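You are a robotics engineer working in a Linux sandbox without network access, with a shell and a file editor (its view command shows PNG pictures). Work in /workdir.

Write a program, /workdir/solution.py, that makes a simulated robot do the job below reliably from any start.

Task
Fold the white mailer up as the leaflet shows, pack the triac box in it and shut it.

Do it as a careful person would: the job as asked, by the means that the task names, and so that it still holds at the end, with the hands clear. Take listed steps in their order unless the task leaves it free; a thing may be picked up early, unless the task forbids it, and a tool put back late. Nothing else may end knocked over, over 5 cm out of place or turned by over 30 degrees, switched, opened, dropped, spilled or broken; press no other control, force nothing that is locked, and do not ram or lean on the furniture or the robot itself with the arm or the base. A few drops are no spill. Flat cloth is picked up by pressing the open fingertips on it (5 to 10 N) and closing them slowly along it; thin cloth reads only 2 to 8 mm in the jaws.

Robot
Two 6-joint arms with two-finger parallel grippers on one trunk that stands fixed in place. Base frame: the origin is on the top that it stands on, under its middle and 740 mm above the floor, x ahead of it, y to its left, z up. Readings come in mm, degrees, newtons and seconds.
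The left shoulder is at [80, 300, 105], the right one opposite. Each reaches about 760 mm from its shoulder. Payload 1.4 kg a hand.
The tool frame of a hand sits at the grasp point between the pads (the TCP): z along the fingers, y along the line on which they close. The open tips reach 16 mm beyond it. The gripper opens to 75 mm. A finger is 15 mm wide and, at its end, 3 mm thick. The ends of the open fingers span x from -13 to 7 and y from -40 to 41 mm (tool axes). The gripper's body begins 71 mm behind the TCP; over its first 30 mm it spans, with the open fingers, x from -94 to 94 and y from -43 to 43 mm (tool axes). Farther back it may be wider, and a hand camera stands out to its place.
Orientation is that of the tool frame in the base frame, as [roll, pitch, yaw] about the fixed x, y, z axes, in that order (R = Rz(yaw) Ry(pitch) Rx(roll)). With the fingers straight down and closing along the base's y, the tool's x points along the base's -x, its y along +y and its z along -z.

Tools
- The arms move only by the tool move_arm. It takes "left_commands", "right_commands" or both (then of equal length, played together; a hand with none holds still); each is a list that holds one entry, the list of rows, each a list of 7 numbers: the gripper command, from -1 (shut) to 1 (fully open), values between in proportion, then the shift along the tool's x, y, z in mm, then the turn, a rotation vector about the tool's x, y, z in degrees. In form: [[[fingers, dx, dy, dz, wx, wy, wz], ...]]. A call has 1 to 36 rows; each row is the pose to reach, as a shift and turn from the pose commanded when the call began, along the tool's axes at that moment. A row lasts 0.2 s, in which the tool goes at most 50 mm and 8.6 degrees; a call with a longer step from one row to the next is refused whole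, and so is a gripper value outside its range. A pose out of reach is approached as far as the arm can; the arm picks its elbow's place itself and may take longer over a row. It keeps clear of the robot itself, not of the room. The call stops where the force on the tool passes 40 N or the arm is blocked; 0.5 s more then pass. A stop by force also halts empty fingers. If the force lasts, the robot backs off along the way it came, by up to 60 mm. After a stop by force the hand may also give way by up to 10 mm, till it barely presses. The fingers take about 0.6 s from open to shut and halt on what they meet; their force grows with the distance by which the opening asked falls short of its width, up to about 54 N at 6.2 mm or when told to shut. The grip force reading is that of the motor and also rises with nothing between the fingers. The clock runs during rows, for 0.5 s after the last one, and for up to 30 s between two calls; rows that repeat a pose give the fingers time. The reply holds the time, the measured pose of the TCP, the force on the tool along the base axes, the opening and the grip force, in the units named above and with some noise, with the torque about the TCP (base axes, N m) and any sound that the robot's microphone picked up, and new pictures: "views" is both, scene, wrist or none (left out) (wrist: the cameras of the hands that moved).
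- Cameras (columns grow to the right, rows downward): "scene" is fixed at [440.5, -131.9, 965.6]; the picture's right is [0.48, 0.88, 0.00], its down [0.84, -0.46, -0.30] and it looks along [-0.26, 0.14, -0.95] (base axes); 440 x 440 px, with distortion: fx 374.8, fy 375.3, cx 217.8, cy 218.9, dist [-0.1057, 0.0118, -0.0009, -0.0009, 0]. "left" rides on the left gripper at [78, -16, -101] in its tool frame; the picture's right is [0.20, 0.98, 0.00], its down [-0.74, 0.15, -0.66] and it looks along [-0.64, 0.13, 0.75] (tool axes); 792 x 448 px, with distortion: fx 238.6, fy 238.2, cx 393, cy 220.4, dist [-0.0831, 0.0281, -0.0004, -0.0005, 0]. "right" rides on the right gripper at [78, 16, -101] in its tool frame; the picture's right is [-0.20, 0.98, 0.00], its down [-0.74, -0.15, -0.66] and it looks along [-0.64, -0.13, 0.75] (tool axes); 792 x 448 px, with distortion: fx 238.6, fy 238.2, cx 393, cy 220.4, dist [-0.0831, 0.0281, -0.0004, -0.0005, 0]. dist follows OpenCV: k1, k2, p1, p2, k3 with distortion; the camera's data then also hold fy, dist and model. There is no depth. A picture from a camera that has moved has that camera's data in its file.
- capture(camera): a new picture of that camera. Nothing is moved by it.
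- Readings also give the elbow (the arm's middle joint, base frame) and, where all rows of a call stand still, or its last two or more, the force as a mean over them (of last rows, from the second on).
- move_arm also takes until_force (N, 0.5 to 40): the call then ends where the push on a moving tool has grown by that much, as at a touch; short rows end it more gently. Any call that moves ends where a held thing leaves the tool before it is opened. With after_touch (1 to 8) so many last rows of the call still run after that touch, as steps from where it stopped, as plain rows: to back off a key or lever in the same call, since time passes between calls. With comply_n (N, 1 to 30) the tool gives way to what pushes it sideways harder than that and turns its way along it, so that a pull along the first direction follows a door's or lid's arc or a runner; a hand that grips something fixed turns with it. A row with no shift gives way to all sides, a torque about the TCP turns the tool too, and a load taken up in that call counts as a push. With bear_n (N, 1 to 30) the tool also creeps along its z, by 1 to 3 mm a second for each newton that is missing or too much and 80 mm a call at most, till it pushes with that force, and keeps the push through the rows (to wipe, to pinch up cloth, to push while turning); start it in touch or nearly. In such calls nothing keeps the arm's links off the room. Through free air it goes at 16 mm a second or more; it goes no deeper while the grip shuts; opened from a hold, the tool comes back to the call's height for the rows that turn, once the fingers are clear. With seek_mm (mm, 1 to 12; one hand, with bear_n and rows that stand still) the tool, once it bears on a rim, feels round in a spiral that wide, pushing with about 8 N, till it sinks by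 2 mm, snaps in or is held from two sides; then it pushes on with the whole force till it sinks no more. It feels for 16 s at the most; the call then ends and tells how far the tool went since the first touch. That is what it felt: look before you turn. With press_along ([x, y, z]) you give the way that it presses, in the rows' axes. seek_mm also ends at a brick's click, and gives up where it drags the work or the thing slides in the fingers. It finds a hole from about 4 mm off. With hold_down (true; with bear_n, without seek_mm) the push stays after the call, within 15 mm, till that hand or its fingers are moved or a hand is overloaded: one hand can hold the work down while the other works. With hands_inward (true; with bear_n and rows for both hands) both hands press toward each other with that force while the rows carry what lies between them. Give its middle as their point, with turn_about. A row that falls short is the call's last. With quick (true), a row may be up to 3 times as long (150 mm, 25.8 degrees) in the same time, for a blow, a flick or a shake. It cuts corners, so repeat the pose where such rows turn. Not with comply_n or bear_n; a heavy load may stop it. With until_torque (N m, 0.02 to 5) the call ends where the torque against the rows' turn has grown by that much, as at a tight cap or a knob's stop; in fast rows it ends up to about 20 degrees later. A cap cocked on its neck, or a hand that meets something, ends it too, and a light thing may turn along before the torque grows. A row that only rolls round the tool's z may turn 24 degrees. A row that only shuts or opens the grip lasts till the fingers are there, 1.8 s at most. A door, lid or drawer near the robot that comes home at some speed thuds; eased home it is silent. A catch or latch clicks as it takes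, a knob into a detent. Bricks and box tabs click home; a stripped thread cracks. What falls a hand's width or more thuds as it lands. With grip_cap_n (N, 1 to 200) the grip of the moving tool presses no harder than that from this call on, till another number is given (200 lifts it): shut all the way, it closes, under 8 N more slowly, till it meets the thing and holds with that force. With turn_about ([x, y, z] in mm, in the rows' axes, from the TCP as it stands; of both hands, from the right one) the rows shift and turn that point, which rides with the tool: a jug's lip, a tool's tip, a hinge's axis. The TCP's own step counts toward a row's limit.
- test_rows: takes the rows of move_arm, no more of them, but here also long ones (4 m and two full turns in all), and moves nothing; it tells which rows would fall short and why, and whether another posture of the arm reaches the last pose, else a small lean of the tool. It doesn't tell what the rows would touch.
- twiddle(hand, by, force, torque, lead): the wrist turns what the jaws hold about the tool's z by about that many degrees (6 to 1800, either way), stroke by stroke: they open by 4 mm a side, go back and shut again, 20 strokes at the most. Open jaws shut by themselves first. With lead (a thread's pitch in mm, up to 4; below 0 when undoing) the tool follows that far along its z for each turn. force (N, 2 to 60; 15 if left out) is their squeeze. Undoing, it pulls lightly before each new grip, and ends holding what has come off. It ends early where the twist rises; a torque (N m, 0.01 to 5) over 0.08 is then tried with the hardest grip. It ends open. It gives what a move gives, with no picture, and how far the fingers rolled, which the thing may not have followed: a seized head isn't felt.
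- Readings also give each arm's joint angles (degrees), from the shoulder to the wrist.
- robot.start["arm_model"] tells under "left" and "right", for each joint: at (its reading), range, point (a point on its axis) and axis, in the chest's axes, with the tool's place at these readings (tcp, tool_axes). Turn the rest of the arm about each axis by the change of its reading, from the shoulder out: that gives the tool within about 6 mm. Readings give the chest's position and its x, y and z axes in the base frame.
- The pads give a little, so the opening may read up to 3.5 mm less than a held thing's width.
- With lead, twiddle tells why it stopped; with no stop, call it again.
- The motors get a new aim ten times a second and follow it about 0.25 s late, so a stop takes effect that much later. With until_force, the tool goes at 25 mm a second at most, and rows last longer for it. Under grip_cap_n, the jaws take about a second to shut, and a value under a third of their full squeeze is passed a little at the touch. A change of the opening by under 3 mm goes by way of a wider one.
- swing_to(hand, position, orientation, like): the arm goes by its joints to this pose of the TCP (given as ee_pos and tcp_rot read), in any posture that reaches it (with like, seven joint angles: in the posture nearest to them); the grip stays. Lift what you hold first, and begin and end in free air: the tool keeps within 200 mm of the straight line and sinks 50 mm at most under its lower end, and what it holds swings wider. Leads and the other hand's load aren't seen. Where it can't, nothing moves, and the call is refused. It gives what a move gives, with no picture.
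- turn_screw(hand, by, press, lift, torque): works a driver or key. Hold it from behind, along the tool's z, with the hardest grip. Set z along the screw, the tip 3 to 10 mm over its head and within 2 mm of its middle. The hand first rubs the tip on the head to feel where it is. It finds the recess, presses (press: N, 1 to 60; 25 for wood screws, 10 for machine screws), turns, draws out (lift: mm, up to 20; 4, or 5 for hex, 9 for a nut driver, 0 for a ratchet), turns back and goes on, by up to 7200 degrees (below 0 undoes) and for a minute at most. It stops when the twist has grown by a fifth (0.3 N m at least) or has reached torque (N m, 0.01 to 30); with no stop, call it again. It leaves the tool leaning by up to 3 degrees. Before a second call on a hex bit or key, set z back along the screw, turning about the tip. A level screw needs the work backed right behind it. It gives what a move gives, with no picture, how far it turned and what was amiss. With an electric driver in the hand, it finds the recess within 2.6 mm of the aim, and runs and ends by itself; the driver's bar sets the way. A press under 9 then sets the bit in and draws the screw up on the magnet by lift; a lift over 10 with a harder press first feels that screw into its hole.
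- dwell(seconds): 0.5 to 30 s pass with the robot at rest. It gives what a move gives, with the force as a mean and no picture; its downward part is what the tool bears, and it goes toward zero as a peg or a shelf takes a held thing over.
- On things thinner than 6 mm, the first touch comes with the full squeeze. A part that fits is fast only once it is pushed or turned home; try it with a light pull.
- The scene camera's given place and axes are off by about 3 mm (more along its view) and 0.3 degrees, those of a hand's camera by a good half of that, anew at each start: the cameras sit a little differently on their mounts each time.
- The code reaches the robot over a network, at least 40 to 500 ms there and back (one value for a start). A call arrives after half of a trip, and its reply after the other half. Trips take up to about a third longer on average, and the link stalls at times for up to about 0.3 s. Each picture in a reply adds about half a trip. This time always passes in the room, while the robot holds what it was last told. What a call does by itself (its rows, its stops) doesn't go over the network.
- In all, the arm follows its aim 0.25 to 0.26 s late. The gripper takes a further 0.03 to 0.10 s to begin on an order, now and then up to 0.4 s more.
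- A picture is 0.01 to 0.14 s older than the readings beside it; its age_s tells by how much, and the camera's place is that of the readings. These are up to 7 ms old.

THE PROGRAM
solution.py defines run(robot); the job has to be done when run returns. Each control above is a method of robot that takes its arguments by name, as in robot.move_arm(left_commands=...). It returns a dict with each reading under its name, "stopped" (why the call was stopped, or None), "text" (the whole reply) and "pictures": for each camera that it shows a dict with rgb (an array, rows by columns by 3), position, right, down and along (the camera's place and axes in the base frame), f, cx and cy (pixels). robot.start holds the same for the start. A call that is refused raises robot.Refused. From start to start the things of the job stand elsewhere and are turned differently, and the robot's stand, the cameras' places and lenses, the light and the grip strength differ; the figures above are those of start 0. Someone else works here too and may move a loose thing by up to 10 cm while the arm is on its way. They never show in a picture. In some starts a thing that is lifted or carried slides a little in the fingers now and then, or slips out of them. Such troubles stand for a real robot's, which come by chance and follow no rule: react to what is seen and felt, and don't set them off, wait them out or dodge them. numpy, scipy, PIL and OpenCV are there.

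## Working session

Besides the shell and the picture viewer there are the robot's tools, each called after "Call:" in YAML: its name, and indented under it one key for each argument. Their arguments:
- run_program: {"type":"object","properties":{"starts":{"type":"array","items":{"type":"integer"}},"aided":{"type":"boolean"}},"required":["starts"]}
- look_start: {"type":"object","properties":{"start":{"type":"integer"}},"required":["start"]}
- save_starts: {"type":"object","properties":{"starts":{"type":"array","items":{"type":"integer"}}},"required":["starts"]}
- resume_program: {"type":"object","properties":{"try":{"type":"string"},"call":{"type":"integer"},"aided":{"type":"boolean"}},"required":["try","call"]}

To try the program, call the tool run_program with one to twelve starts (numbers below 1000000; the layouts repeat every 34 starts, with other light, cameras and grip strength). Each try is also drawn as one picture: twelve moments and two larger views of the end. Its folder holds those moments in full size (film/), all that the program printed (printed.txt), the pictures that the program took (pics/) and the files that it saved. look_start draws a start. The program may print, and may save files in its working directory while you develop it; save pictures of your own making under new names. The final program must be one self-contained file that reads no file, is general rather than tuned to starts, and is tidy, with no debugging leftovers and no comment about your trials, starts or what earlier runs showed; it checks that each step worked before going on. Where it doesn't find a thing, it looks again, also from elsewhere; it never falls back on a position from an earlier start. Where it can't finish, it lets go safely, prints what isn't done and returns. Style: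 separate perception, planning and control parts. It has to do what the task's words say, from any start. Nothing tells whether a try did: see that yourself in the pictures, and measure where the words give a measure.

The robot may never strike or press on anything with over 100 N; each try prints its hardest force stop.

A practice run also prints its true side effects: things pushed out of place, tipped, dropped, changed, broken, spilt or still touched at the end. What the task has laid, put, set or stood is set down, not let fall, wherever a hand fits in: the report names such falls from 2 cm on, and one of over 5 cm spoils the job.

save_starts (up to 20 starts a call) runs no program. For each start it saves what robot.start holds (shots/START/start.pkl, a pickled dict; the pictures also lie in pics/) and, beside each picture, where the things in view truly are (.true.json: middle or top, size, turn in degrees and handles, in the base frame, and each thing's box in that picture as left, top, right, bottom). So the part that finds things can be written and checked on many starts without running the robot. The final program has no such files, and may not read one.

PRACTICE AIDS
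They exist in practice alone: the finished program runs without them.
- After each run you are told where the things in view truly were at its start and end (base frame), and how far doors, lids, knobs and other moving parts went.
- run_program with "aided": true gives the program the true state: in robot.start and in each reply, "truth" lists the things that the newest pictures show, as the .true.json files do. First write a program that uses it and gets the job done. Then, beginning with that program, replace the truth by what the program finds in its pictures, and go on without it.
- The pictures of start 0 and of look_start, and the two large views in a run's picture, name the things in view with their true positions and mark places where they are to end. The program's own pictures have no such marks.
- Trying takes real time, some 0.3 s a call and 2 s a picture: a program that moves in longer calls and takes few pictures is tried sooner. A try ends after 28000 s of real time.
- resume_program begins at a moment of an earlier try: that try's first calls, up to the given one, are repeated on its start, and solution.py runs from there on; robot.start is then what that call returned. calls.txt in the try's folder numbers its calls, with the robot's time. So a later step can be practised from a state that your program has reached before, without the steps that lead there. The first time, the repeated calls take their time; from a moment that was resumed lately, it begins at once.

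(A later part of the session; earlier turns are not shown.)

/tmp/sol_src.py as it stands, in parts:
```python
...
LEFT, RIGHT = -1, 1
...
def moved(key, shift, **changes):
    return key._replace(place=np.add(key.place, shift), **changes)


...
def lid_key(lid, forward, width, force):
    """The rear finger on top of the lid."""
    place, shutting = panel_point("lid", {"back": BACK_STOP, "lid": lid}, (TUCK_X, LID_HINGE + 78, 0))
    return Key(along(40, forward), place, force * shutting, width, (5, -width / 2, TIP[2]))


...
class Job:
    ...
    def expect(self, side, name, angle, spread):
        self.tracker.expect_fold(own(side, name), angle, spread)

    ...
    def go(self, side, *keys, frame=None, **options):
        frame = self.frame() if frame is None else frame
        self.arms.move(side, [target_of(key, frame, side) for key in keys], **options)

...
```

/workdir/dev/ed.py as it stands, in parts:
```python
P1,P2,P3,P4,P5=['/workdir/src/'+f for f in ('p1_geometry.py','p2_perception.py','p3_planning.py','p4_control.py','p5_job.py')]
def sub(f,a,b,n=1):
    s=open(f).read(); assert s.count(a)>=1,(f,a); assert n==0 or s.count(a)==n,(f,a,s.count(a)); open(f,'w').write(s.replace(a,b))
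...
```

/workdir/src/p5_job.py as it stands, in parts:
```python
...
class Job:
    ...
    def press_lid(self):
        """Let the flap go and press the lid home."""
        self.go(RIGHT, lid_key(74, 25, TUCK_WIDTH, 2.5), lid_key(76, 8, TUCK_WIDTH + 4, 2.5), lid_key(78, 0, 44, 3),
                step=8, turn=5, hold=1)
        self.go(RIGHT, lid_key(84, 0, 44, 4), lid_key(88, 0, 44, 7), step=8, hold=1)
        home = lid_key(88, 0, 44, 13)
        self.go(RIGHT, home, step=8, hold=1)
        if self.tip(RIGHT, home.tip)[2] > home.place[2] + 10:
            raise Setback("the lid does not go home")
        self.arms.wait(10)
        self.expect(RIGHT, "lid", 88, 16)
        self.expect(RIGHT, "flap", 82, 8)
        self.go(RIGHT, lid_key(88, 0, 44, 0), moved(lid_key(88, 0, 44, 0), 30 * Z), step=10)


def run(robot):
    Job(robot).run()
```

```bash
cd /workdir; sed -n 1,75p src/p1_geometry.py; grep -n "    def go" -A28 src/p5_job.py; grep -n "    def press_side_wall" -A22 src/p5_job.py
```

```text
"""Fold the white mailer up, pack the triac box in it and shut it.

The parts are geometry, perception, planning, control and the job itself.
Lengths are in mm, angles in degrees and forces in N.
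"""
import re
from collections import namedtuple
from contextlib import suppress
from functools import lru_cache, partial

import cv2
import numpy as np
from scipy.ndimage import gaussian_filter1d, maximum_filter1d
from scipy.sparse.csgraph import dijkstra
from scipy.spatial.transform import Rotation

# ======================================================================================
# Geometry: poses, the robot's shape and the mailer's pattern
# ======================================================================================

LEFT, RIGHT = -1, 1
SIDES = (LEFT, RIGHT)
HAND = {LEFT: "left", RIGHT: "right"}
X, Y, Z = np.eye(3)


def unit(vector):
    return np.asarray(vector, float) / np.linalg.norm(vector)


def cos_sin(angle):
    return np.cos(np.radians(angle)), np.sin(np.radians(angle))


def wrapped(angle):
    return (angle + 180) % 360 - 180


def turned(vector):
    """The rotation matrix of a rotation vector."""
    return cv2.Rodrigues(np.radians(np.asarray(vector, float)))[0]


def pose(rotation, place):
    result = np.eye(4)
    result[:3, :3], result[:3, 3] = rotation, place
    return result


def invert(frame):
    return pose(frame[:3, :3].T, -frame[:3, :3].T @ frame[:3, 3])


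def apply(frame, points):
    return np.asarray(points, float) @ frame[:3, :3].T + frame[:3, 3]


def about(axis, point, angle):
    rotation = turned(np.asarray(axis) * angle)
    return pose(rotation, point - rotation @ point)


def on_table(x, y, yaw):
    return pose(turned(Z * yaw), (x, y, 0))


def turn_between(start, end):
    return Rotation.from_matrix(start[:3, :3].T @ end[:3, :3]).as_rotvec(degrees=True)


def blend(start, end, share):
    rotation = start[:3, :3] @ turned(share * turn_between(start, end))
    return pose(rotation, start[:3, 3] + share * (end[:3, 3] - start[:3, 3]))


92:    def go(self, side, *keys, frame=None, **options):
93-        frame = self.frame() if frame is None else frame
94-        self.arms.move(side, [target_of(key, frame, side) for key in keys], **options)
95-
96-    def obstacles(self, side):
97-        other_arm = arm_obstacles(-side, self.arms.joints(-side) + self.tracker.joint_error(-side))
98-        return self.tracker.obstacles() + other_arm + ([KEEP_OUT] if self.edge == np.inf else [])
99-
100-    def travel(self, side, target):
101-        """Glide to a target, round the mailer and the other hand."""
102-        for stop in detour(side, self.arms.joints(side), joints_for(side, target.tool), self.obstacles(side)) + [target]:
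103-            self.arms.glide(side, stop)
104-
105-    def tour(self, side, spots, count):
106-        """Bring the hand to one pose after another from which it sees the spots."""
107-        for target in view_targets(side, spots, count, self.obstacles(side)):
108-            self.travel(side, target)
109-            yield
110-
111-    def rest(self, side):
112-        self.travel(side, rest_target(side))
113-
114-    def look(self, camera, search=False):
115-        """Take a picture and bring the mailer's place and folds up to date; tells whether it was seen."""
116-        view = self.arms.view(camera)
117-        return (not search and self.tracker.update(view)) or self.tracker.update(view, search=True)
118-
119-    def approach(self, side, key):
120-        """Glide to a key in free air and look from there; follow the mailer if it has moved."""
623:    def press_side_wall(self, side):
624-        """Press on top of a side wall, clear of the lid's way."""
625-        self.stand_by(side)
626-        self.approach(side, moved(OVER_THE_WALL, (20, -6, 27)))
627-        self.go(side, OVER_THE_WALL, hold=1)
628-        for force in (4, 16):
629-            self.go(side, moved(OVER_THE_WALL, -7 * Z, force=force * np.array([-0.2, 0, -1])), step=8, hold=1)
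630-
631-    def leave_side_wall(self, side):
632-        self.go(side, *(moved(OVER_THE_WALL, shift) for shift in (-5 * Z, 8 * Z, (70, 0, 50))), step=10)
633-
634-    # ---- Packing
635-
636-    def pack(self):
637-        if self.holder:
638-            self.release()
639-        self.bring_to(RIGHT, 25, 10)
640-        if self.triac is None and not self.feel_triac():
641-            self.find_triac()
642-        if self.triac is not None:
643-            self.put_triac_in()
644-
645-    def feel_triac(self):
```

```bash
cd /workdir; grep -n "    def move" -A48 src/p4_control.py; grep -n "    def wait" -A8 src/p4_control.py; grep -n "^def target_of" -A10 src/p3_planning.py; grep -n "^Key" -A3 src/p3_planning.py; for d in 056_start74 055_start87 056_start68 054_start52 054_start49; do echo $d $(grep -E "^13 " runs/$d/out.txt) $(tail -1 runs/$d/out.txt); done; cat dev/ed.py
```

```text
45:    def move(self, side, targets, **options):
46-        """Go through the targets in straight lines."""
47-        way, width = [], self.opening[side]
48-        for target in targets:
49-            width = width if target.width is None else target.width
50-            way.append((posture(side, self.motor_joints(side, target)).tool, width))
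51-        self.play(side, way, **options)
52-
53-    def glide(self, side, target):
54-        """Go to a target through free air by the joints."""
55-        start, end = joints_for(side, self.command[side]), self.motor_joints(side, target)
56-        count = int(np.abs(end - start).max() / 6) + 2
57-        widths = np.linspace(self.opening[side], self.opening[side] if target.width is None else target.width, count)
58-        way = [(posture(side, joints).tool, width) for joints, width in zip(np.linspace(start, end, count), widths)]
59-        try:
60-            self.play(side, way[1:], step=45, turn=8.3, hold=2)
61-        except OutOfReach:
62-            self.swing(side, way[-1][0])
63-            self.grip(side, widths[-1])
64-        if side in self.adrift:
65-            with suppress(self.robot.Refused):
66-                self.swing(side, self.command[side])
67-
68-    def swing(self, side, tool):
69-        """Let the robot find its way to a pose; this also makes its commanded pose the one that is kept here."""
70-        angles = Rotation.from_matrix(tool[:3, :3]).as_euler("xyz", degrees=True)
71-        self.reply = self.robot.swing_to(hand=HAND[side], position=tool[:3, 3].tolist(), orientation=angles.tolist(),
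72-                                         like=list(self.reply[HAND[side] + "_joint angles"]))
73-        self.command[side] = tool
74-        self.adrift.discard(side)
75-
76-    def grip(self, side, width, **options):
77-        self.play(side, [(self.command[side], width)], hold=3, **options)
78-
79-    def relax(self, side):
80-        """Stop pushing."""
81-        self.play(side, [(self.told(side), self.opening[side])])
82-
83-    def wait(self, seconds):
84-        self.reply = self.robot.dwell(seconds=seconds)
85-
86-    def play(self, side, way, step=20, turn=7, hold=0, carrying=False, slips=5, **options):
87-        """Send (pose, opening) pairs as rows of at most so many mm and degrees; hold repeats the last.
88-
89-        Card that slips from between the fingers stops both hands; unless it was being carried, they go on.
90-        """
91-        rows, (last, last_width) = [], (self.command[side], self.opening[side])
92-        for tool, width in way:
93-            length = max(np.linalg.norm(tool[:3, 3] - last[:3, 3]) / step, np.linalg.norm(turn_between(last, tool)) / turn)
83:    def wait(self, seconds):
84-        self.reply = self.robot.dwell(seconds=seconds)
85-
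86-    def play(self, side, way, step=20, turn=7, hold=0, carrying=False, slips=5, **options):
87-        """Send (pose, opening) pairs as rows of at most so many mm and degrees; hold repeats the last.
88-
89-        Card that slips from between the fingers stops both hands; unless it was being carried, they go on.
90-        """
91-        rows, (last, last_width) = [], (self.command[side], self.opening[side])
29:def target_of(key, frame, side=RIGHT):
30-    mirror, swap = np.diag([side, 1, 1]), np.diag([1, side, 1])
31-    turn, tip = mirror @ key.turn @ swap, swap @ key.tip
32-    tool = frame @ pose(turn, mirror @ key.place - turn @ tip)
33-    return Target(tool, frame[:3, :3] @ mirror @ key.force, key.width, tip)
34-
35-
36-def panel_point(name, angles, point):
37-    """Where a point of the flat pattern's right half is, and which way the inside of its panel faces."""
38-    frame = panel_poses(angles, RIGHT_HALF)[name]
39-    return apply(frame, point), frame[:3, 2]
8:Key = namedtuple("Key", "turn place force width tip", defaults=((0, 0, 0), None, TIP))
9-Target = namedtuple("Target", "tool force width tip", defaults=((0, 0, 0), None, TIP))
10-
11-DOWN = np.diag([1.0, -1, -1])
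056_start74 13 shut the lid #419 14:28 end #457 14:30 err 6,3,0,8,22,5 1,-1,5,4,3,1
055_start87 13 shut the lid #446 13:55 end #484 13:56 err -9,0,4,17,5,-28 1,-5,7,-7,-20,-4
056_start68 13 shut the lid #374 14:27 end #412 14:29 err -32,1,4,19,-5,-50 28,-1,-7,-36,5,24
054_start52 end #464 12:57 err -17,-2,3,16,-17,-25 2,-2,3,-8,-9,3
054_start49 13 shut the lid #373 12:52 end #411 12:53 err 2,-4,4,-5,-14,12 -1,0,4,17,26,-11
P1,P2,P3,P4,P5=['/workdir/src/'+f for f in ('p1_geometry.py','p2_perception.py','p3_planning.py','p4_control.py','p5_job.py')]
def sub(f,a,b,n=1):
    s=open(f).read(); assert s.count(a)>=1,(f,a); assert n==0 or s.count(a)==n,(f,a,s.count(a)); open(f,'w').write(s.replace(a,b))
def cut(f,a,b,new):
    s=open(f).read();assert s.count(a)==1,(a,s.count(a));i=s.index(a);j=s.index(b,i) if b else len(s);open(f,'w').write(s[:i]+new+s[j:])
```

```bash
cd /workdir; export OMP_NUM_THREADS=1; python - <<'E'
import sys; sys.path.insert(0,'dev')
from ed import *
sub(P5,'''        self.expect(RIGHT, "flap", 82, 8)
        self.go(RIGHT, lid_key(88, 0, 44, 0), moved(lid_key(88, 0, 44, 0), 30 * Z), step=10)
''','''        self.expect(RIGHT, "flap", 82, 8)
        self.square_front_wall()
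        self.go(RIGHT, lid_key(88, 0, 44, 0), moved(lid_key(88, 0, 44, 0), 30 * Z), step=10)

    def square_front_wall(self):
        """With the rear finger on the lid, press the front wall up against the flap with the front finger."""
        self.go(RIGHT, lid_key(88, 25, 44, 10), step=8, turn=5)
        self.go(RIGHT, *(lid_key(88, 25, width, 10) for width in (38, 32, 26, 20)), hold=4, grip_cap_n=7)
        self.go(RIGHT, *(lid_key(88, 25, width, 7) for width in (26, 32, 38, 44)), hold=1, grip_cap_n=200)
''')
E
./mk tries=1
```

```text
(no output)
```

Call:
resume_program:
  try: "056_start74"
  call: 419
  aided: true

```text
start 74: the program ran to its end; ended at 1069 s after 39 calls; force stops 0; side effects: none; picture: runs/069_start74/film.png
truly, at the start (base frame, mm): white mailer middle [160.0, 140.0, 2.0], turned 98.0 degrees; triac box middle [127.0, 575.0, 14.0], turned -125.0 degrees; white mailer inside top [156.0, 140.0, 3.0], turned 98.0 degrees; white mailer right front ear middle [218.0, 257.0, 2.0], turned to -0.0 degrees (shut 90.0, open 0.0); white mailer front wall middle [235.0, 151.0, 2.0], turned to 0.0 degrees (shut 90.0, open 0.0); white mailer right outer wall middle [144.0, 251.0, 2.0], turned to -0.0 degrees (shut 90.0, open 0.0); white mailer right wall top middle [140.0, 278.0, 2.0], turned to 0.0 degrees (shut 90.0, open 0.0); white mailer right inner wall middle [136.0, 305.0, 2.0], turned to 0.0 degrees (shut 90.0, open 0.0); white mailer left front ear middle [249.0, 45.0, 2.0], turned to -0.0 degrees (shut 90.0, open 0.0); white mailer right back ear middle [71.0, 235.0, 2.0], turned to 0.0 degrees (shut 90.0, open 0.0); white mailer left outer wall middle [177.0, 29.0, 2.0], turned to -0.0 degrees (shut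 90.0, open 0.0); white mailer left inner wall middle [185.0, -24.0, 2.0], turned to 0.0 degrees (shut 90.0, open 0.0); white mailer back wall middle [85.0, 129.0, 2.0], turned to -0.0 degrees (shut 90.0, open 0.0); white mailer left wall top middle [181.0, 2.0, 2.0], turned to -0.0 degrees (shut 90.0, open 0.0); white mailer left back ear middle [103.0, 23.0, 2.0], turned to 0.0 degrees (shut 90.0, open 0.0); white mailer right lid wing middle [-3.0, 211.0, 2.0], turned to 0.0 degrees (shut 90.0, open 0.0)
truly, at the end (base frame, mm): white mailer middle [259.0, 30.0, 2.0], turned -88.0 degrees; triac box middle [252.0, 36.0, 17.0], turned 92.0 degrees; white mailer inside top [263.0, 30.0, 3.0], turned -88.0 degrees; white mailer left wall top middle [256.0, 115.0, 50.0], turned to 79.4 degrees (shut 90.0, open 0.0); white mailer left outer wall middle [256.0, 118.0, 26.0], turned to 89.5 degrees (shut 90.0, open 0.0); white mailer left inner wall middle [256.0, 111.0, 28.0], turned to 99.6 degrees (shut 90.0, open 0.0); white mailer left lid wing middle [257.0, 104.0, 31.0], turned to 100.7 degrees (shut 90.0, open 0.0); white mailer right wall top middle [261.0, -55.0, 50.0], turned to 81.4 degrees (shut 90.0, open 0.0); white mailer right back ear middle [290.0, -54.0, 24.0], turned to 89.4 degrees (shut 90.0, open 0.0); white mailer right outer wall middle [261.0, -58.0, 26.0], turned to 89.5 degrees (shut 90.0, open 0.0); white mailer right inner wall middle [261.0, -51.0, 27.0], turned to 97.7 degrees (shut 90.0, open 0.0); white mailer right lid wing middle [262.0, -44.0, 31.0], turned to 100.8 degrees (shut 90.0, open 0.0); white mailer back wall middle [310.0, 31.0, 26.0], turned to 90.5 degrees (shut 90.0, open 0.0); white mailer lid middle [260.0, 30.0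, 47.0], turned to 92.0 degrees (shut 90.0, open 0.0); white mailer tuck flap middle [210.0, 28.0, 25.0], turned to 87.3 degrees (shut 90.0, open 0.0); white mailer front wall middle [207.0, 29.0, 25.0], turned to 88.9 degrees (shut 90.0, open 0.0)
truly, parts that move: white mailer right front ear turns from 90 (shut) to 0 (open) degrees: -0 at the start, -36.4 to 154.9 on the way, 89.4 at the end; white mailer front wall turns from 90 (shut) to 0 (open) degrees: 0 at the start, -0.1 to 148.6 on the way, 88.9 at the end; white mailer right outer wall turns from 90 (shut) to 0 (open) degrees: -0 at the start, -0.1 to 90.6 on the way, 89.5 at the end; white mailer right wall top turns from 90 (shut) to 0 (open) degrees: 0 at the start, 0 to 98.5 on the way, 81.4 at the end; white mailer right inner wall turns from 90 (shut) to 0 (open) degrees: 0 at the start, 0 to 115.9 on the way, 97.7 at the end; white mailer left front ear turns from 90 (shut) to 0 (open) degrees: -0 at the start, -36.4 to 154.7 on the way, 89.4 at the end; white mailer right back ear turns from 90 (shut) to 0 (open) degrees: 0 at the start, -27.7 to 151.7 on the way, 89.4 at the end; white mailer left outer wall turns from 90 (shut) to 0 (open) degrees: -0 at the start, -0.3 to 90.6 on the way, 89.5 at the end
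```

```bash
cd /workdir; ./o 069 - 13 | tail -22 | cut -c1-140; diff -r src bak/src_067
```

```text
 tuck#435 R -24,-6,139 e1,2,2 F0,2,4 w34 L16 T91
 tuck#436 R -26,-12,132 e-1,6,7 F-2,0,4 w35 L18 T100
 tuck#437 R -27,-19,119 e-2,6,8 F-1,0,4 w35 L25 T109
 tuck#438 R -26,-26,105 e-1,3,5 F-3,0,6 w35 L35 T114
 tuck#439 R -26,-32,93 e-1,1,2 F-2,-1,4 w35 L43 T117
 tuck#440 R -26,-35,84 e-1,0,1 F-2,-3,3 w34 L49 T118
 tuck#441 R -26,-38,75 e-1,0,-1 F-2,-2,3 w35 L55
 tuck#442 R -25,-40,66 e0,1,-1 F-2,-3,2 w35 L61
 tuck#443 R -25,-41,59 e0,2,1 F-1,-1,3 w35 L65
 tuck#444 R -25,-42,51 e0,3,1 F-3,-1,3 w35 L70
 pres#445 R -25,-23,67 e0,3,1 F0,1,2 w44 L78 T98
 pres#446 R -22,-27,51 e3,1,-1 F0,1,7 w44 L91 T88
 pres#447 R -24,-26,52 e1,2,1 F0,0,12 w44
 squa#449 R -23,-28,52 e2,-1,0 F2,0,10 w44
 squa#450 R -22,-32,50 e3,-4,-2 F0,-1,10 w29
 squa#451 R -22,-29,51 e3,-1,-1 F0,1,7 w44
 pres#452 R -25,-28,78 e0,0,-4 F1,0,0 w43
 brin#453 R 149,-21,126 e-1,-1,-4 F-1,-1,-2 w43
 leav#454 L 154,-15,106 e0,-1,-2 F-1,-1,-1 w0
 #456 R ok 74/95/0 d1 e-5,0,-1 L-6
The mailer is folded, packed and shut.
end #458 19:43 err 6,3,0,8,22,5 1,-1,4,4,3,1
diff -r src/p5_job.py bak/src_067/p5_job.py
795d794
<         self.square_front_wall()
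797,802d795
< 
<     def square_front_wall(self):
<         """With the rear finger on the lid, press the front wall up against the flap with the front finger."""
<         self.go(RIGHT, lid_key(88, 25, 44, 10), step=8, turn=5)
<         self.go(RIGHT, *(lid_key(88, 25, width, 10) for width in (38, 32, 26, 20)), hold=4, grip_cap_n=7)
<         self.go(RIGHT, *(lid_key(88, 25, width, 7) for width in (26, 32, 38, 44)), hold=1, grip_cap_n=200)
```

```bash
cd /workdir; ./mk final && mkdir -p bak/src_070 && cp src/*.py bak/src_070/ && grep -c harness solution.py; tail -22 solution.py; python -m pyflakes solution.py 2>&1 | head
```

```text
0
        self.go(RIGHT, lid_key(74, 25, TUCK_WIDTH, 2.5), lid_key(76, 8, TUCK_WIDTH + 4, 2.5), lid_key(78, 0, 44, 3),
                step=8, turn=5, hold=1)
        self.go(RIGHT, lid_key(84, 0, 44, 4), lid_key(88, 0, 44, 7), step=8, hold=1)
        home = lid_key(88, 0, 44, 13)
        self.go(RIGHT, home, step=8, hold=1)
        if self.tip(RIGHT, home.tip)[2] > home.place[2] + 10:
            raise Setback("the lid does not go home")
        self.arms.wait(10)
        self.expect(RIGHT, "lid", 88, 16)
        self.expect(RIGHT, "flap", 82, 8)
        self.square_front_wall()
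        self.go(RIGHT, lid_key(88, 0, 44, 0), moved(lid_key(88, 0, 44, 0), 30 * Z), step=10)

    def square_front_wall(self):
        """With the rear finger on the lid, press the front wall up against the flap with the front finger."""
        self.go(RIGHT, lid_key(88, 25, 44, 10), step=8, turn=5)
        self.go(RIGHT, *(lid_key(88, 25, width, 10) for width in (38, 32, 26, 20)), hold=4, grip_cap_n=7)
        self.go(RIGHT, *(lid_key(88, 25, width, 7) for width in (26, 32, 38, 44)), hold=1, grip_cap_n=200)


def run(robot):
    Job(robot).run()
python3.13: No module named pyflakes
```

Call:
run_program:
  starts: [194,195,196,197,198,199,200,202,203,235,269,227]

```text
start 194: the program ran to its end; ended at 1065 s after 421 calls; force stops 0; side effects: none; picture: runs/070_start194/film.png
truly, at the start (base frame, mm): white mailer middle [208.0, 210.0, 2.0], turned 75.0 degrees; triac box middle [127.0, 531.0, 14.0], turned -2.0 degrees; white mailer inside top [204.0, 211.0, 3.0], turned 75.0 degrees; white mailer right front ear middle [307.0, 295.0, 2.0], turned to -0.0 degrees (shut 90.0, open 0.0); white mailer front wall middle [281.0, 191.0, 2.0], turned to 0.0 degrees (shut 90.0, open 0.0); white mailer right wall top middle [244.0, 345.0, 2.0], turned to 0.0 degrees (shut 90.0, open 0.0); white mailer right outer wall middle [237.0, 319.0, 2.0], turned to -0.0 degrees (shut 90.0, open 0.0); white mailer right inner wall middle [251.0, 371.0, 2.0], turned to 0.0 degrees (shut 90.0, open 0.0); white mailer right back ear middle [164.0, 333.0, 2.0], turned to 0.0 degrees (shut 90.0, open 0.0); white mailer left front ear middle [253.0, 88.0, 2.0], turned to -0.0 degrees (shut 90.0, open 0.0); white mailer back wall middle [135.0,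 230.0, 2.0], turned to -0.0 degrees (shut 90.0, open 0.0); white mailer left outer wall middle [180.0, 101.0, 2.0], turned to -0.0 degrees (shut 90.0, open 0.0); white mailer right lid wing middle [87.0, 340.0, 2.0], turned to 0.0 degrees (shut 90.0, open 0.0); white mailer left wall top middle [173.0, 75.0, 2.0], turned to -0.0 degrees (shut 90.0, open 0.0); white mailer left back ear middle [109.0, 126.0, 2.0], turned to 0.0 degrees (shut 90.0, open 0.0); white mailer lid middle [64.0, 248.0, 2.0], turned to -0.0 degrees (shut 90.0, open 0.0)
truly, at the end (base frame, mm): white mailer middle [260.0, 31.0, 2.0], turned -89.0 degrees; triac box middle [254.0, 33.0, 17.0], turned 89.0 degrees; white mailer inside top [264.0, 31.0, 3.0], turned -89.0 degrees; white mailer left wall top middle [258.0, 117.0, 50.0], turned to 80.7 degrees (shut 90.0, open 0.0); white mailer left outer wall middle [258.0, 120.0, 26.0], turned to 89.5 degrees (shut 90.0, open 0.0); white mailer left inner wall middle [258.0, 113.0, 27.0], turned to 98.3 degrees (shut 90.0, open 0.0); white mailer left lid wing middle [260.0, 105.0, 31.0], turned to 101.1 degrees (shut 90.0, open 0.0); white mailer right wall top middle [261.0, -54.0, 50.0], turned to 84.4 degrees (shut 90.0, open 0.0); white mailer right back ear middle [291.0, -53.0, 24.0], turned to 89.4 degrees (shut 90.0, open 0.0); white mailer right outer wall middle [262.0, -57.0, 26.0], turned to 89.4 degrees (shut 90.0, open 0.0); white mailer right inner wall middle [261.0, -50.0, 27.0], turned to 94.7 degrees (shut 90.0, open 0.0); white mailer back wall middle [312.0, 32.0, 26.0], turned to 89.5 degrees (shut 90.0, open 0.0); white mailer right lid wing middle [263.0, -42.0, 31.0], turned to 101.3 degrees (shut 90.0, open 0.0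); white mailer lid middle [262.0, 31.0, 47.0], turned to 93.1 degrees (shut 90.0, open 0.0); white mailer tuck flap middle [212.0, 30.0, 25.0], turned to 86.1 degrees (shut 90.0, open 0.0); white mailer front wall middle [208.0, 30.0, 25.0], turned to 88.9 degrees (shut 90.0, open 0.0)
truly, parts that move: white mailer right front ear turns from 90 (shut) to 0 (open) degrees: -0 at the start, -46.4 to 152.1 on the way, 89.4 at the end; white mailer front wall turns from 90 (shut) to 0 (open) degrees: 0 at the start, 0 to 151.2 on the way, 88.9 at the end; white mailer right wall top turns from 90 (shut) to 0 (open) degrees: 0 at the start, 0 to 98.7 on the way, 84.4 at the end; white mailer right outer wall turns from 90 (shut) to 0 (open) degrees: -0 at the start, -0.1 to 90.6 on the way, 89.4 at the end; white mailer right inner wall turns from 90 (shut) to 0 (open) degrees: 0 at the start, 0 to 111.7 on the way, 94.7 at the end; white mailer right back ear turns from 90 (shut) to 0 (open) degrees: 0 at the start, -27.1 to 153.1 on the way, 89.4 at the end; white mailer left front ear turns from 90 (shut) to 0 (open) degrees: -0 at the start, -46.4 to 154.6 on the way, 89.4 at the end; white mailer back wall turns from 90 (shut) to 0 (open) degrees: -0 at the start, -0.1 to 147.4 on the way, 89.5 at the end
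The mailer is folded, packed and shut.

start 195: the program ran to its end; ended at 977 s after 425 calls; force stops 0; side effects: none; picture: runs/070_start195/film.png
truly, at the start (base frame, mm): white mailer middle [212.0, -89.0, 2.0], turned 93.0 degrees; triac box middle [67.0, 138.0, 14.0], turned -176.0 degrees; white mailer inside top [208.0, -89.0, 3.0], turned 93.0 degrees; white mailer left front ear middle [291.0, -192.0, 2.0], turned to -0.0 degrees (shut 90.0, open 0.0); white mailer left inner wall middle [220.0, -255.0, 2.0], turned to 0.0 degrees (shut 90.0, open 0.0); white mailer left wall top middle [219.0, -229.0, 2.0], turned to 0.0 degrees (shut 90.0, open 0.0); white mailer left outer wall middle [217.0, -201.0, 2.0], turned to -0.0 degrees (shut 90.0, open 0.0); white mailer front wall middle [287.0, -86.0, 2.0], turned to -0.0 degrees (shut 90.0, open 0.0); white mailer left back ear middle [143.0, -199.0, 2.0], turned to 0.0 degrees (shut 90.0, open 0.0); white mailer right inner wall middle [205.0, 77.0, 2.0], turned to 0.0 degrees (shut 90.0, open 0.0); white mailer right front ear middle [281.0, 21.0, 2.0], turned to -0.0 degrees (shut 90.0, open 0.0); white mailer right wall top middle [206.0, 51.0, 2.0], turned to 0.0 degrees (shut 90.0, open 0.0); white mailer right outer wall middle [207.0, 23.0, 2.0], turned to -0.0 degrees (shut 90.0, open 0.0); white mailer back wall middle [137.0, -92.0, 2.0], turned to -0.0 degrees (shut 90.0, open 0.0); white mailer left lid wing middle [66.0, -190.0, 2.0], turned to 0.0 degrees (shut 90.0, open 0.0); white mailer right back ear middle [133.0, 15.0, 2.0], turned to 0.0 degrees (shut 90.0, open 0.0)
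truly, at the end (base frame, mm): white mailer middle [250.0, 30.0, 2.0], turned -89.0 degrees; triac box middle [241.0, 27.0, 17.0], turned 90.0 degrees; white mailer inside top [254.0, 30.0, 3.0], turned -89.0 degrees; white mailer left wall top middle [249.0, 115.0, 50.0], turned to 89.2 degrees (shut 90.0, open 0.0); white mailer left outer wall middle [249.0, 119.0, 26.0], turned to 89.4 degrees (shut 90.0, open 0.0); white mailer left inner wall middle [249.0, 112.0, 26.0], turned to 90.0 degrees (shut 90.0, open 0.0); white mailer left lid wing middle [250.0, 104.0, 31.0], turned to 100.9 degrees (shut 90.0, open 0.0); white mailer right wall top middle [251.0, -55.0, 50.0], turned to 80.0 degrees (shut 90.0, open 0.0); white mailer right back ear middle [280.0, -54.0, 24.0], turned to 89.4 degrees (shut 90.0, open 0.0); white mailer right outer wall middle [251.0, -58.0, 26.0], turned to 89.5 degrees (shut 90.0, open 0.0); white mailer right inner wall middle [251.0, -51.0, 27.0], turned to 99.0 degrees (shut 90.0, open 0.0); white mailer right lid wing middle [252.0, -43.0, 31.0], turned to 101.0 degrees (shut 90.0, open 0.0); white mailer back wall middle [301.0, 31.0, 26.0], turned to 90.2 degrees (shut 90.0, open 0.0); white mailer lid middle [251.0, 30.0, 47.0], turned to 92.3 degrees (shut 90.0, open 0.0); white mailer tuck flap middle [201.0, 29.0, 25.0], turned to 87.0 degrees (shut 90.0, open 0.0); white mailer front wall middle [198.0, 30.0, 25.0], turned to 88.9 degrees (shut 90.0, open 0.0)
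truly, parts that move: white mailer left front ear turns from 90 (shut) to 0 (open) degrees: -0 at the start, -30.3 to 159.2 on the way, 89.5 at the end; white mailer left inner wall turns from 90 (shut) to 0 (open) degrees: 0 at the start, 0 to 114.6 on the way, 90 at the end; white mailer left wall top turns from 90 (shut) to 0 (open) degrees: 0 at the start, 0 to 98.5 on the way, 89.2 at the end; white mailer left outer wall turns from 90 (shut) to 0 (open) degrees: -0 at the start, -0.6 to 90.6 on the way, 89.4 at the end; white mailer front wall turns from 90 (shut) to 0 (open) degrees: -0 at the start, -0 to 147.2 on the way, 88.9 at the end; white mailer left back ear turns from 90 (shut) to 0 (open) degrees: 0 at the start, -26.2 to 151.1 on the way, 89.4 at the end; white mailer right inner wall turns from 90 (shut) to 0 (open) degrees: 0 at the start, 0 to 109 on the way, 99 at the end; white mailer right front ear turns from 90 (shut) to 0 (open) degrees: -0 at the start, -30.3 to 152.7 on the way, 89.4 at the end
The mailer is folded, packed and shut.

start 196: the program ran to its end; ended at 1117 s after 485 calls; force stops 0; side effects: none; picture: runs/070_start196/film.png
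truly, at the start (base frame, mm): white mailer middle [197.0, -137.0, 2.0], turned 107.0 degrees; triac box middle [71.0, 124.0, 14.0], turned 27.0 degrees; white mailer inside top [194.0, -138.0, 3.0], turned 107.0 degrees; white mailer left front ear middle [300.0, -218.0, 2.0], turned to -0.0 degrees (shut 90.0, open 0.0); white mailer left inner wall middle [246.0, -296.0, 2.0], turned to -0.0 degrees (shut 90.0, open 0.0); white mailer left wall top middle [238.0, -271.0, 2.0], turned to -0.0 degrees (shut 90.0, open 0.0); white mailer left outer wall middle [230.0, -245.0, 2.0], turned to -0.0 degrees (shut 90.0, open 0.0); white mailer front wall middle [269.0, -115.0, 2.0], turned to 0.0 degrees (shut 90.0, open 0.0); white mailer left back ear middle [158.0, -261.0, 2.0], turned to 0.0 degrees (shut 90.0, open 0.0); white mailer back wall middle [125.0, -159.0, 2.0], turned to -0.0 degrees (shut 90.0, open 0.0); white mailer left lid wing middle [81.0, -271.0, 2.0], turned to 0.0 degrees (shut 90.0, open 0.0); white mailer right outer wall middle [165.0, -30.0, 2.0], turned to -0.0 degrees (shut 90.0, open 0.0); white mailer lid middle [54.0, -181.0, 2.0], turned to -0.0 degrees (shut 90.0, open 0.0); white mailer right back ear middle [95.0, -56.0, 2.0], turned to 0.0 degrees (shut 90.0, open 0.0); white mailer tuck flap middle [-13.0, -201.0, 2.0], turned to 0.0 degrees (shut 90.0, open 0.0); white mailer right lid wing middle [26.0, -91.0, 2.0], turned to 0.0 degrees (shut 90.0, open 0.0)
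truly, at the end (base frame, mm): white mailer middle [258.0, 29.0, 2.0], turned -92.0 degrees; triac box middle [250.0, 36.0, 17.0], turned -92.0 degrees; white mailer inside top [262.0, 29.0, 3.0], turned -92.0 degrees; white mailer left wall top middle [260.0, 114.0, 50.0], turned to 80.7 degrees (shut 90.0, open 0.0); white mailer left outer wall middle [260.0, 118.0, 26.0], turned to 89.5 degrees (shut 90.0, open 0.0); white mailer left inner wall middle [260.0, 110.0, 27.0], turned to 98.3 degrees (shut 90.0, open 0.0); white mailer left lid wing middle [260.0, 103.0, 30.0], turned to 100.7 degrees (shut 90.0, open 0.0); white mailer right wall top middle [255.0, -56.0, 50.0], turned to 82.9 degrees (shut 90.0, open 0.0); white mailer right back ear middle [284.0, -57.0, 24.0], turned to 89.4 degrees (shut 90.0, open 0.0); white mailer right outer wall middle [255.0, -59.0, 26.0], turned to 89.4 degrees (shut 90.0, open 0.0); white mailer back wall middle [309.0, 28.0, 26.0], turned to 90.5 degrees (shut 90.0, open 0.0); white mailer right inner wall middle [255.0, -52.0, 27.0], turned to 96.2 degrees (shut 90.0, open 0.0); white mailer lid middle [259.0, 29.0, 47.0], turned to 92.1 degrees (shut 90.0, open 0.0); white mailer right lid wing middle [256.0, -45.0, 30.0], turned to 100.7 degrees (shut 90.0, open 0.0); white mailer tuck flap middle [209.0, 30.0, 24.0], turned to 87.2 degrees (shut 90.0, open 0.0); white mailer front wall middle [206.0, 30.0, 25.0], turned to 88.9 degrees (shut 90.0, open 0.0)
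truly, parts that move: white mailer left front ear turns from 90 (shut) to 0 (open) degrees: -0 at the start, -16.9 to 154.1 on the way, 89.4 at the end; white mailer left inner wall turns from 90 (shut) to 0 (open) degrees: -0 at the start, -0 to 114.3 on the way, 98.3 at the end; white mailer left wall top turns from 90 (shut) to 0 (open) degrees: -0 at the start, -0 to 98.5 on the way, 80.7 at the end; white mailer left outer wall turns from 90 (shut) to 0 (open) degrees: -0 at the start, -0.8 to 90.6 on the way, 89.5 at the end; white mailer front wall turns from 90 (shut) to 0 (open) degrees: 0 at the start, 0 to 142.1 on the way, 88.9 at the end; white mailer left back ear turns from 90 (shut) to 0 (open) degrees: 0 at the start, -30 to 149.8 on the way, 89.4 at the end; white mailer back wall turns from 90 (shut) to 0 (open) degrees: -0 at the start, -0 to 148.7 on the way, 90.5 at the end; white mailer left lid wing turns from 90 (shut) to 0 (open) degrees: 0 at the start, 0 to 172 on the way, 100.7 at the end
The mailer is folded, packed and shut.

start 197: the program ran to its end; ended at 922 s after 416 calls; force stops 0; side effects: none; picture: runs/070_start197/film.png
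truly, at the start (base frame, mm): white mailer middle [253.0, -52.0, 2.0], turned 101.0 degrees; triac box middle [200.0, 189.0, 14.0], turned -160.0 degrees; white mailer inside top [249.0, -53.0, 3.0], turned 101.0 degrees; white mailer left inner wall middle [285.0, -215.0, 2.0], turned to 0.0 degrees (shut 90.0, open 0.0); white mailer left wall top middle [280.0, -189.0, 2.0], turned to -0.0 degrees (shut 90.0, open 0.0); white mailer left front ear middle [346.0, -143.0, 2.0], turned to -0.0 degrees (shut 90.0, open 0.0); white mailer left outer wall middle [275.0, -162.0, 2.0], turned to -0.0 degrees (shut 90.0, open 0.0); white mailer left back ear middle [201.0, -171.0, 2.0], turned to 0.0 degrees (shut 90.0, open 0.0); white mailer right front ear middle [305.0, 67.0, 2.0], turned to -0.0 degrees (shut 90.0, open 0.0); white mailer right inner wall middle [221.0, 111.0, 2.0], turned to 0.0 degrees (shut 90.0, open 0.0); white mailer front wall middle [327.0, -38.0, 2.0], turned to 0.0 degrees (shut 90.0, open 0.0); white mailer right wall top middle [226.0, 85.0, 2.0], turned to 0.0 degrees (shut 90.0, open 0.0); white mailer right outer wall middle [231.0, 58.0, 2.0], turned to -0.0 degrees (shut 90.0, open 0.0); white mailer left lid wing middle [123.0, -174.0, 2.0], turned to 0.0 degrees (shut 90.0, open 0.0); white mailer back wall middle [179.0, -67.0, 2.0], turned to -0.0 degrees (shut 90.0, open 0.0); white mailer right back ear middle [159.0, 39.0, 2.0], turned to 0.0 degrees (shut 90.0, open 0.0)
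truly, at the end (base frame, mm): white mailer middle [267.0, 33.0, 2.0], turned -89.0 degrees; triac box middle [260.0, 38.0, 17.0], turned 90.0 degrees; white mailer inside top [271.0, 33.0, 3.0], turned -89.0 degrees; white mailer left wall top middle [265.0, 118.0, 50.0], turned to 81.2 degrees (shut 90.0, open 0.0); white mailer left outer wall middle [265.0, 121.0, 26.0], turned to 89.5 degrees (shut 90.0, open 0.0); white mailer left lid wing middle [266.0, 107.0, 31.0], turned to 101.0 degrees (shut 90.0, open 0.0); white mailer right wall top middle [269.0, -52.0, 50.0], turned to 80.3 degrees (shut 90.0, open 0.0); white mailer right back ear middle [298.0, -52.0, 24.0], turned to 89.4 degrees (shut 90.0, open 0.0); white mailer right outer wall middle [269.0, -56.0, 26.0], turned to 89.5 degrees (shut 90.0, open 0.0); white mailer back wall middle [318.0, 34.0, 26.0], turned to 90.6 degrees (shut 90.0, open 0.0); white mailer lid middle [268.0, 33.0, 47.0], turned to 91.9 degrees (shut 90.0, open 0.0); white mailer right inner wall middle [269.0, -48.0, 27.0], turned to 98.7 degrees (shut 90.0, open 0.0); white mailer right lid wing middle [269.0, -41.0, 31.0], turned to 100.7 degrees (shut 90.0, open 0.0); white mailer tuck flap middle [218.0, 32.0, 25.0], turned to 87.4 degrees (shut 90.0, open 0.0); white mailer front wall middle [215.0, 32.0, 25.0], turned to 89.0 degrees (shut 90.0, open 0.0)
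truly, parts that move: white mailer left inner wall turns from 90 (shut) to 0 (open) degrees: 0 at the start, 0 to 108.5 on the way, 97.9 at the end; white mailer left wall top turns from 90 (shut) to 0 (open) degrees: -0 at the start, -0 to 98.4 on the way, 81.2 at the end; white mailer left front ear turns from 90 (shut) to 0 (open) degrees: -0 at the start, -27.9 to 153.4 on the way, 89.4 at the end; white mailer left outer wall turns from 90 (shut) to 0 (open) degrees: -0 at the start, -0.2 to 90.6 on the way, 89.5 at the end; white mailer left back ear turns from 90 (shut) to 0 (open) degrees: 0 at the start, -27.6 to 149.2 on the way, 89.4 at the end; white mailer right front ear turns from 90 (shut) to 0 (open) degrees: -0 at the start, -27.9 to 151.1 on the way, 89.4 at the end; white mailer right inner wall turns from 90 (shut) to 0 (open) degrees: 0 at the start, 0 to 109.4 on the way, 98.7 at the end; white mailer front wall turns from 90 (shut) to 0 (open) degrees: 0 at the start, 0 to 146.7 on the way, 89 at the end
The mailer is folded, packed and shut.

start 198: the program ran to its end; ended at 982 s after 406 calls; force stops 0; side effects: none; picture: runs/070_start198/film.png
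truly, at the start (base frame, mm): white mailer middle [115.0, 99.0, 2.0], turned 91.0 degrees; triac box middle [161.0, 436.0, 14.0], turned -159.0 degrees; white mailer inside top [111.0, 99.0, 3.0], turned 91.0 degrees; white mailer right inner wall middle [111.0, 265.0, 2.0], turned to 0.0 degrees (shut 90.0, open 0.0); white mailer right wall top middle [111.0, 239.0, 2.0], turned to 0.0 degrees (shut 90.0, open 0.0); white mailer right outer wall middle [112.0, 211.0, 2.0], turned to -0.0 degrees (shut 90.0, open 0.0); white mailer left front ear middle [191.0, -6.0, 2.0], turned to -0.0 degrees (shut 90.0, open 0.0); white mailer right back ear middle [38.0, 204.0, 2.0], turned to 0.0 degrees (shut 90.0, open 0.0); white mailer left inner wall middle [119.0, -67.0, 2.0], turned to 0.0 degrees (shut 90.0, open 0.0); white mailer right front ear middle [186.0, 208.0, 2.0], turned to -0.0 degrees (shut 90.0, open 0.0); white mailer left wall top middle [118.0, -41.0, 2.0], turned to -0.0 degrees (shut 90.0, open 0.0); white mailer right lid wing middle [-38.0, 189.0, 2.0], turned to 0.0 degrees (shut 90.0, open 0.0); white mailer left outer wall middle [117.0, -14.0, 2.0], turned to -0.0 degrees (shut 90.0, open 0.0)
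truly, at the end (base frame, mm): white mailer middle [265.0, 27.0, 2.0], turned -90.0 degrees; triac box middle [245.0, 29.0, 17.0], turned 89.0 degrees; white mailer inside top [269.0, 27.0, 3.0], turned -90.0 degrees; white mailer left wall top middle [264.0, 112.0, 50.0], turned to 82.8 degrees (shut 90.0, open 0.0); white mailer left outer wall middle [264.0, 115.0, 26.0], turned to 89.4 degrees (shut 90.0, open 0.0); white mailer left inner wall middle [264.0, 108.0, 27.0], turned to 96.2 degrees (shut 90.0, open 0.0); white mailer left lid wing middle [265.0, 100.0, 31.0], turned to 101.1 degrees (shut 90.0, open 0.0); white mailer left front ear middle [234.0, 112.0, 25.0], turned to 89.4 degrees (shut 90.0, open 0.0); white mailer right wall top middle [265.0, -58.0, 50.0], turned to 81.5 degrees (shut 90.0, open 0.0); white mailer right back ear middle [294.0, -58.0, 24.0], turned to 89.4 degrees (shut 90.0, open 0.0); white mailer right outer wall middle [265.0, -62.0, 26.0], turned to 89.5 degrees (shut 90.0, open 0.0); white mailer right inner wall middle [265.0, -55.0, 27.0], turned to 97.6 degrees (shut 90.0, open 0.0); white mailer right lid wing middle [266.0, -47.0, 31.0], turned to 101.0 degrees (shut 90.0, open 0.0); white mailer lid middle [266.0, 27.0, 47.0], turned to 92.5 degrees (shut 90.0, open 0.0); white mailer back wall middle [316.0, 27.0, 26.0], turned to 90.0 degrees (shut 90.0, open 0.0); white mailer tuck flap middle [216.0, 26.0, 25.0], turned to 86.8 degrees (shut 90.0, open 0.0)
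truly, parts that move: white mailer right inner wall turns from 90 (shut) to 0 (open) degrees: 0 at the start, 0 to 111.1 on the way, 97.6 at the end; white mailer right wall top turns from 90 (shut) to 0 (open) degrees: 0 at the start, 0 to 98.7 on the way, 81.5 at the end; white mailer right outer wall turns from 90 (shut) to 0 (open) degrees: -0 at the start, -0 to 90.6 on the way, 89.5 at the end; white mailer left front ear turns from 90 (shut) to 0 (open) degrees: -0 at the start, -50.7 to 153.4 on the way, 89.4 at the end; white mailer right back ear turns from 90 (shut) to 0 (open) degrees: 0 at the start, -27.8 to 155.3 on the way, 89.4 at the end; white mailer left inner wall turns from 90 (shut) to 0 (open) degrees: 0 at the start, 0 to 110.8 on the way, 96.2 at the end; white mailer right front ear turns from 90 (shut) to 0 (open) degrees: -0 at the start, -52.6 to 151.3 on the way, 89.4 at the end; white mailer left wall top turns from 90 (shut) to 0 (open) degrees: -0 at the start, -0 to 98.4 on the way, 82.8 at the end
The mailer is folded, packed and shut.

start 199: the program ran to its end; ended at 980 s after 423 calls; force stops 0; side effects: none; picture: runs/070_start199/film.png
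truly, at the start (base frame, mm): white mailer middle [150.0, 73.0, 2.0], turned 81.0 degrees; triac box middle [200.0, 400.0, 14.0], turned 149.0 degrees; white mailer inside top [146.0, 74.0, 3.0], turned 81.0 degrees; white mailer right front ear middle [239.0, 168.0, 2.0], turned to -0.0 degrees (shut 90.0, open 0.0); white mailer right inner wall middle [175.0, 238.0, 2.0], turned to 0.0 degrees (shut 90.0, open 0.0); white mailer right wall top middle [171.0, 212.0, 2.0], turned to 0.0 degrees (shut 90.0, open 0.0); white mailer right outer wall middle [167.0, 185.0, 2.0], turned to -0.0 degrees (shut 90.0, open 0.0); white mailer front wall middle [224.0, 62.0, 2.0], turned to 0.0 degrees (shut 90.0, open 0.0); white mailer left front ear middle [207.0, -44.0, 2.0], turned to -0.0 degrees (shut 90.0, open 0.0); white mailer right back ear middle [93.0, 190.0, 2.0], turned to 0.0 degrees (shut 90.0, open 0.0); white mailer left inner wall middle [124.0, -91.0, 2.0], turned to 0.0 degrees (shut 90.0, open 0.0); white mailer left wall top middle [128.0, -65.0, 2.0], turned to -0.0 degrees (shut 90.0, open 0.0); white mailer left outer wall middle [133.0, -38.0, 2.0], turned to -0.0 degrees (shut 90.0, open 0.0); white mailer back wall middle [75.0, 85.0, 2.0], turned to -0.0 degrees (shut 90.0, open 0.0); white mailer right lid wing middle [15.0, 189.0, 2.0], turned to 0.0 degrees (shut 90.0, open 0.0)
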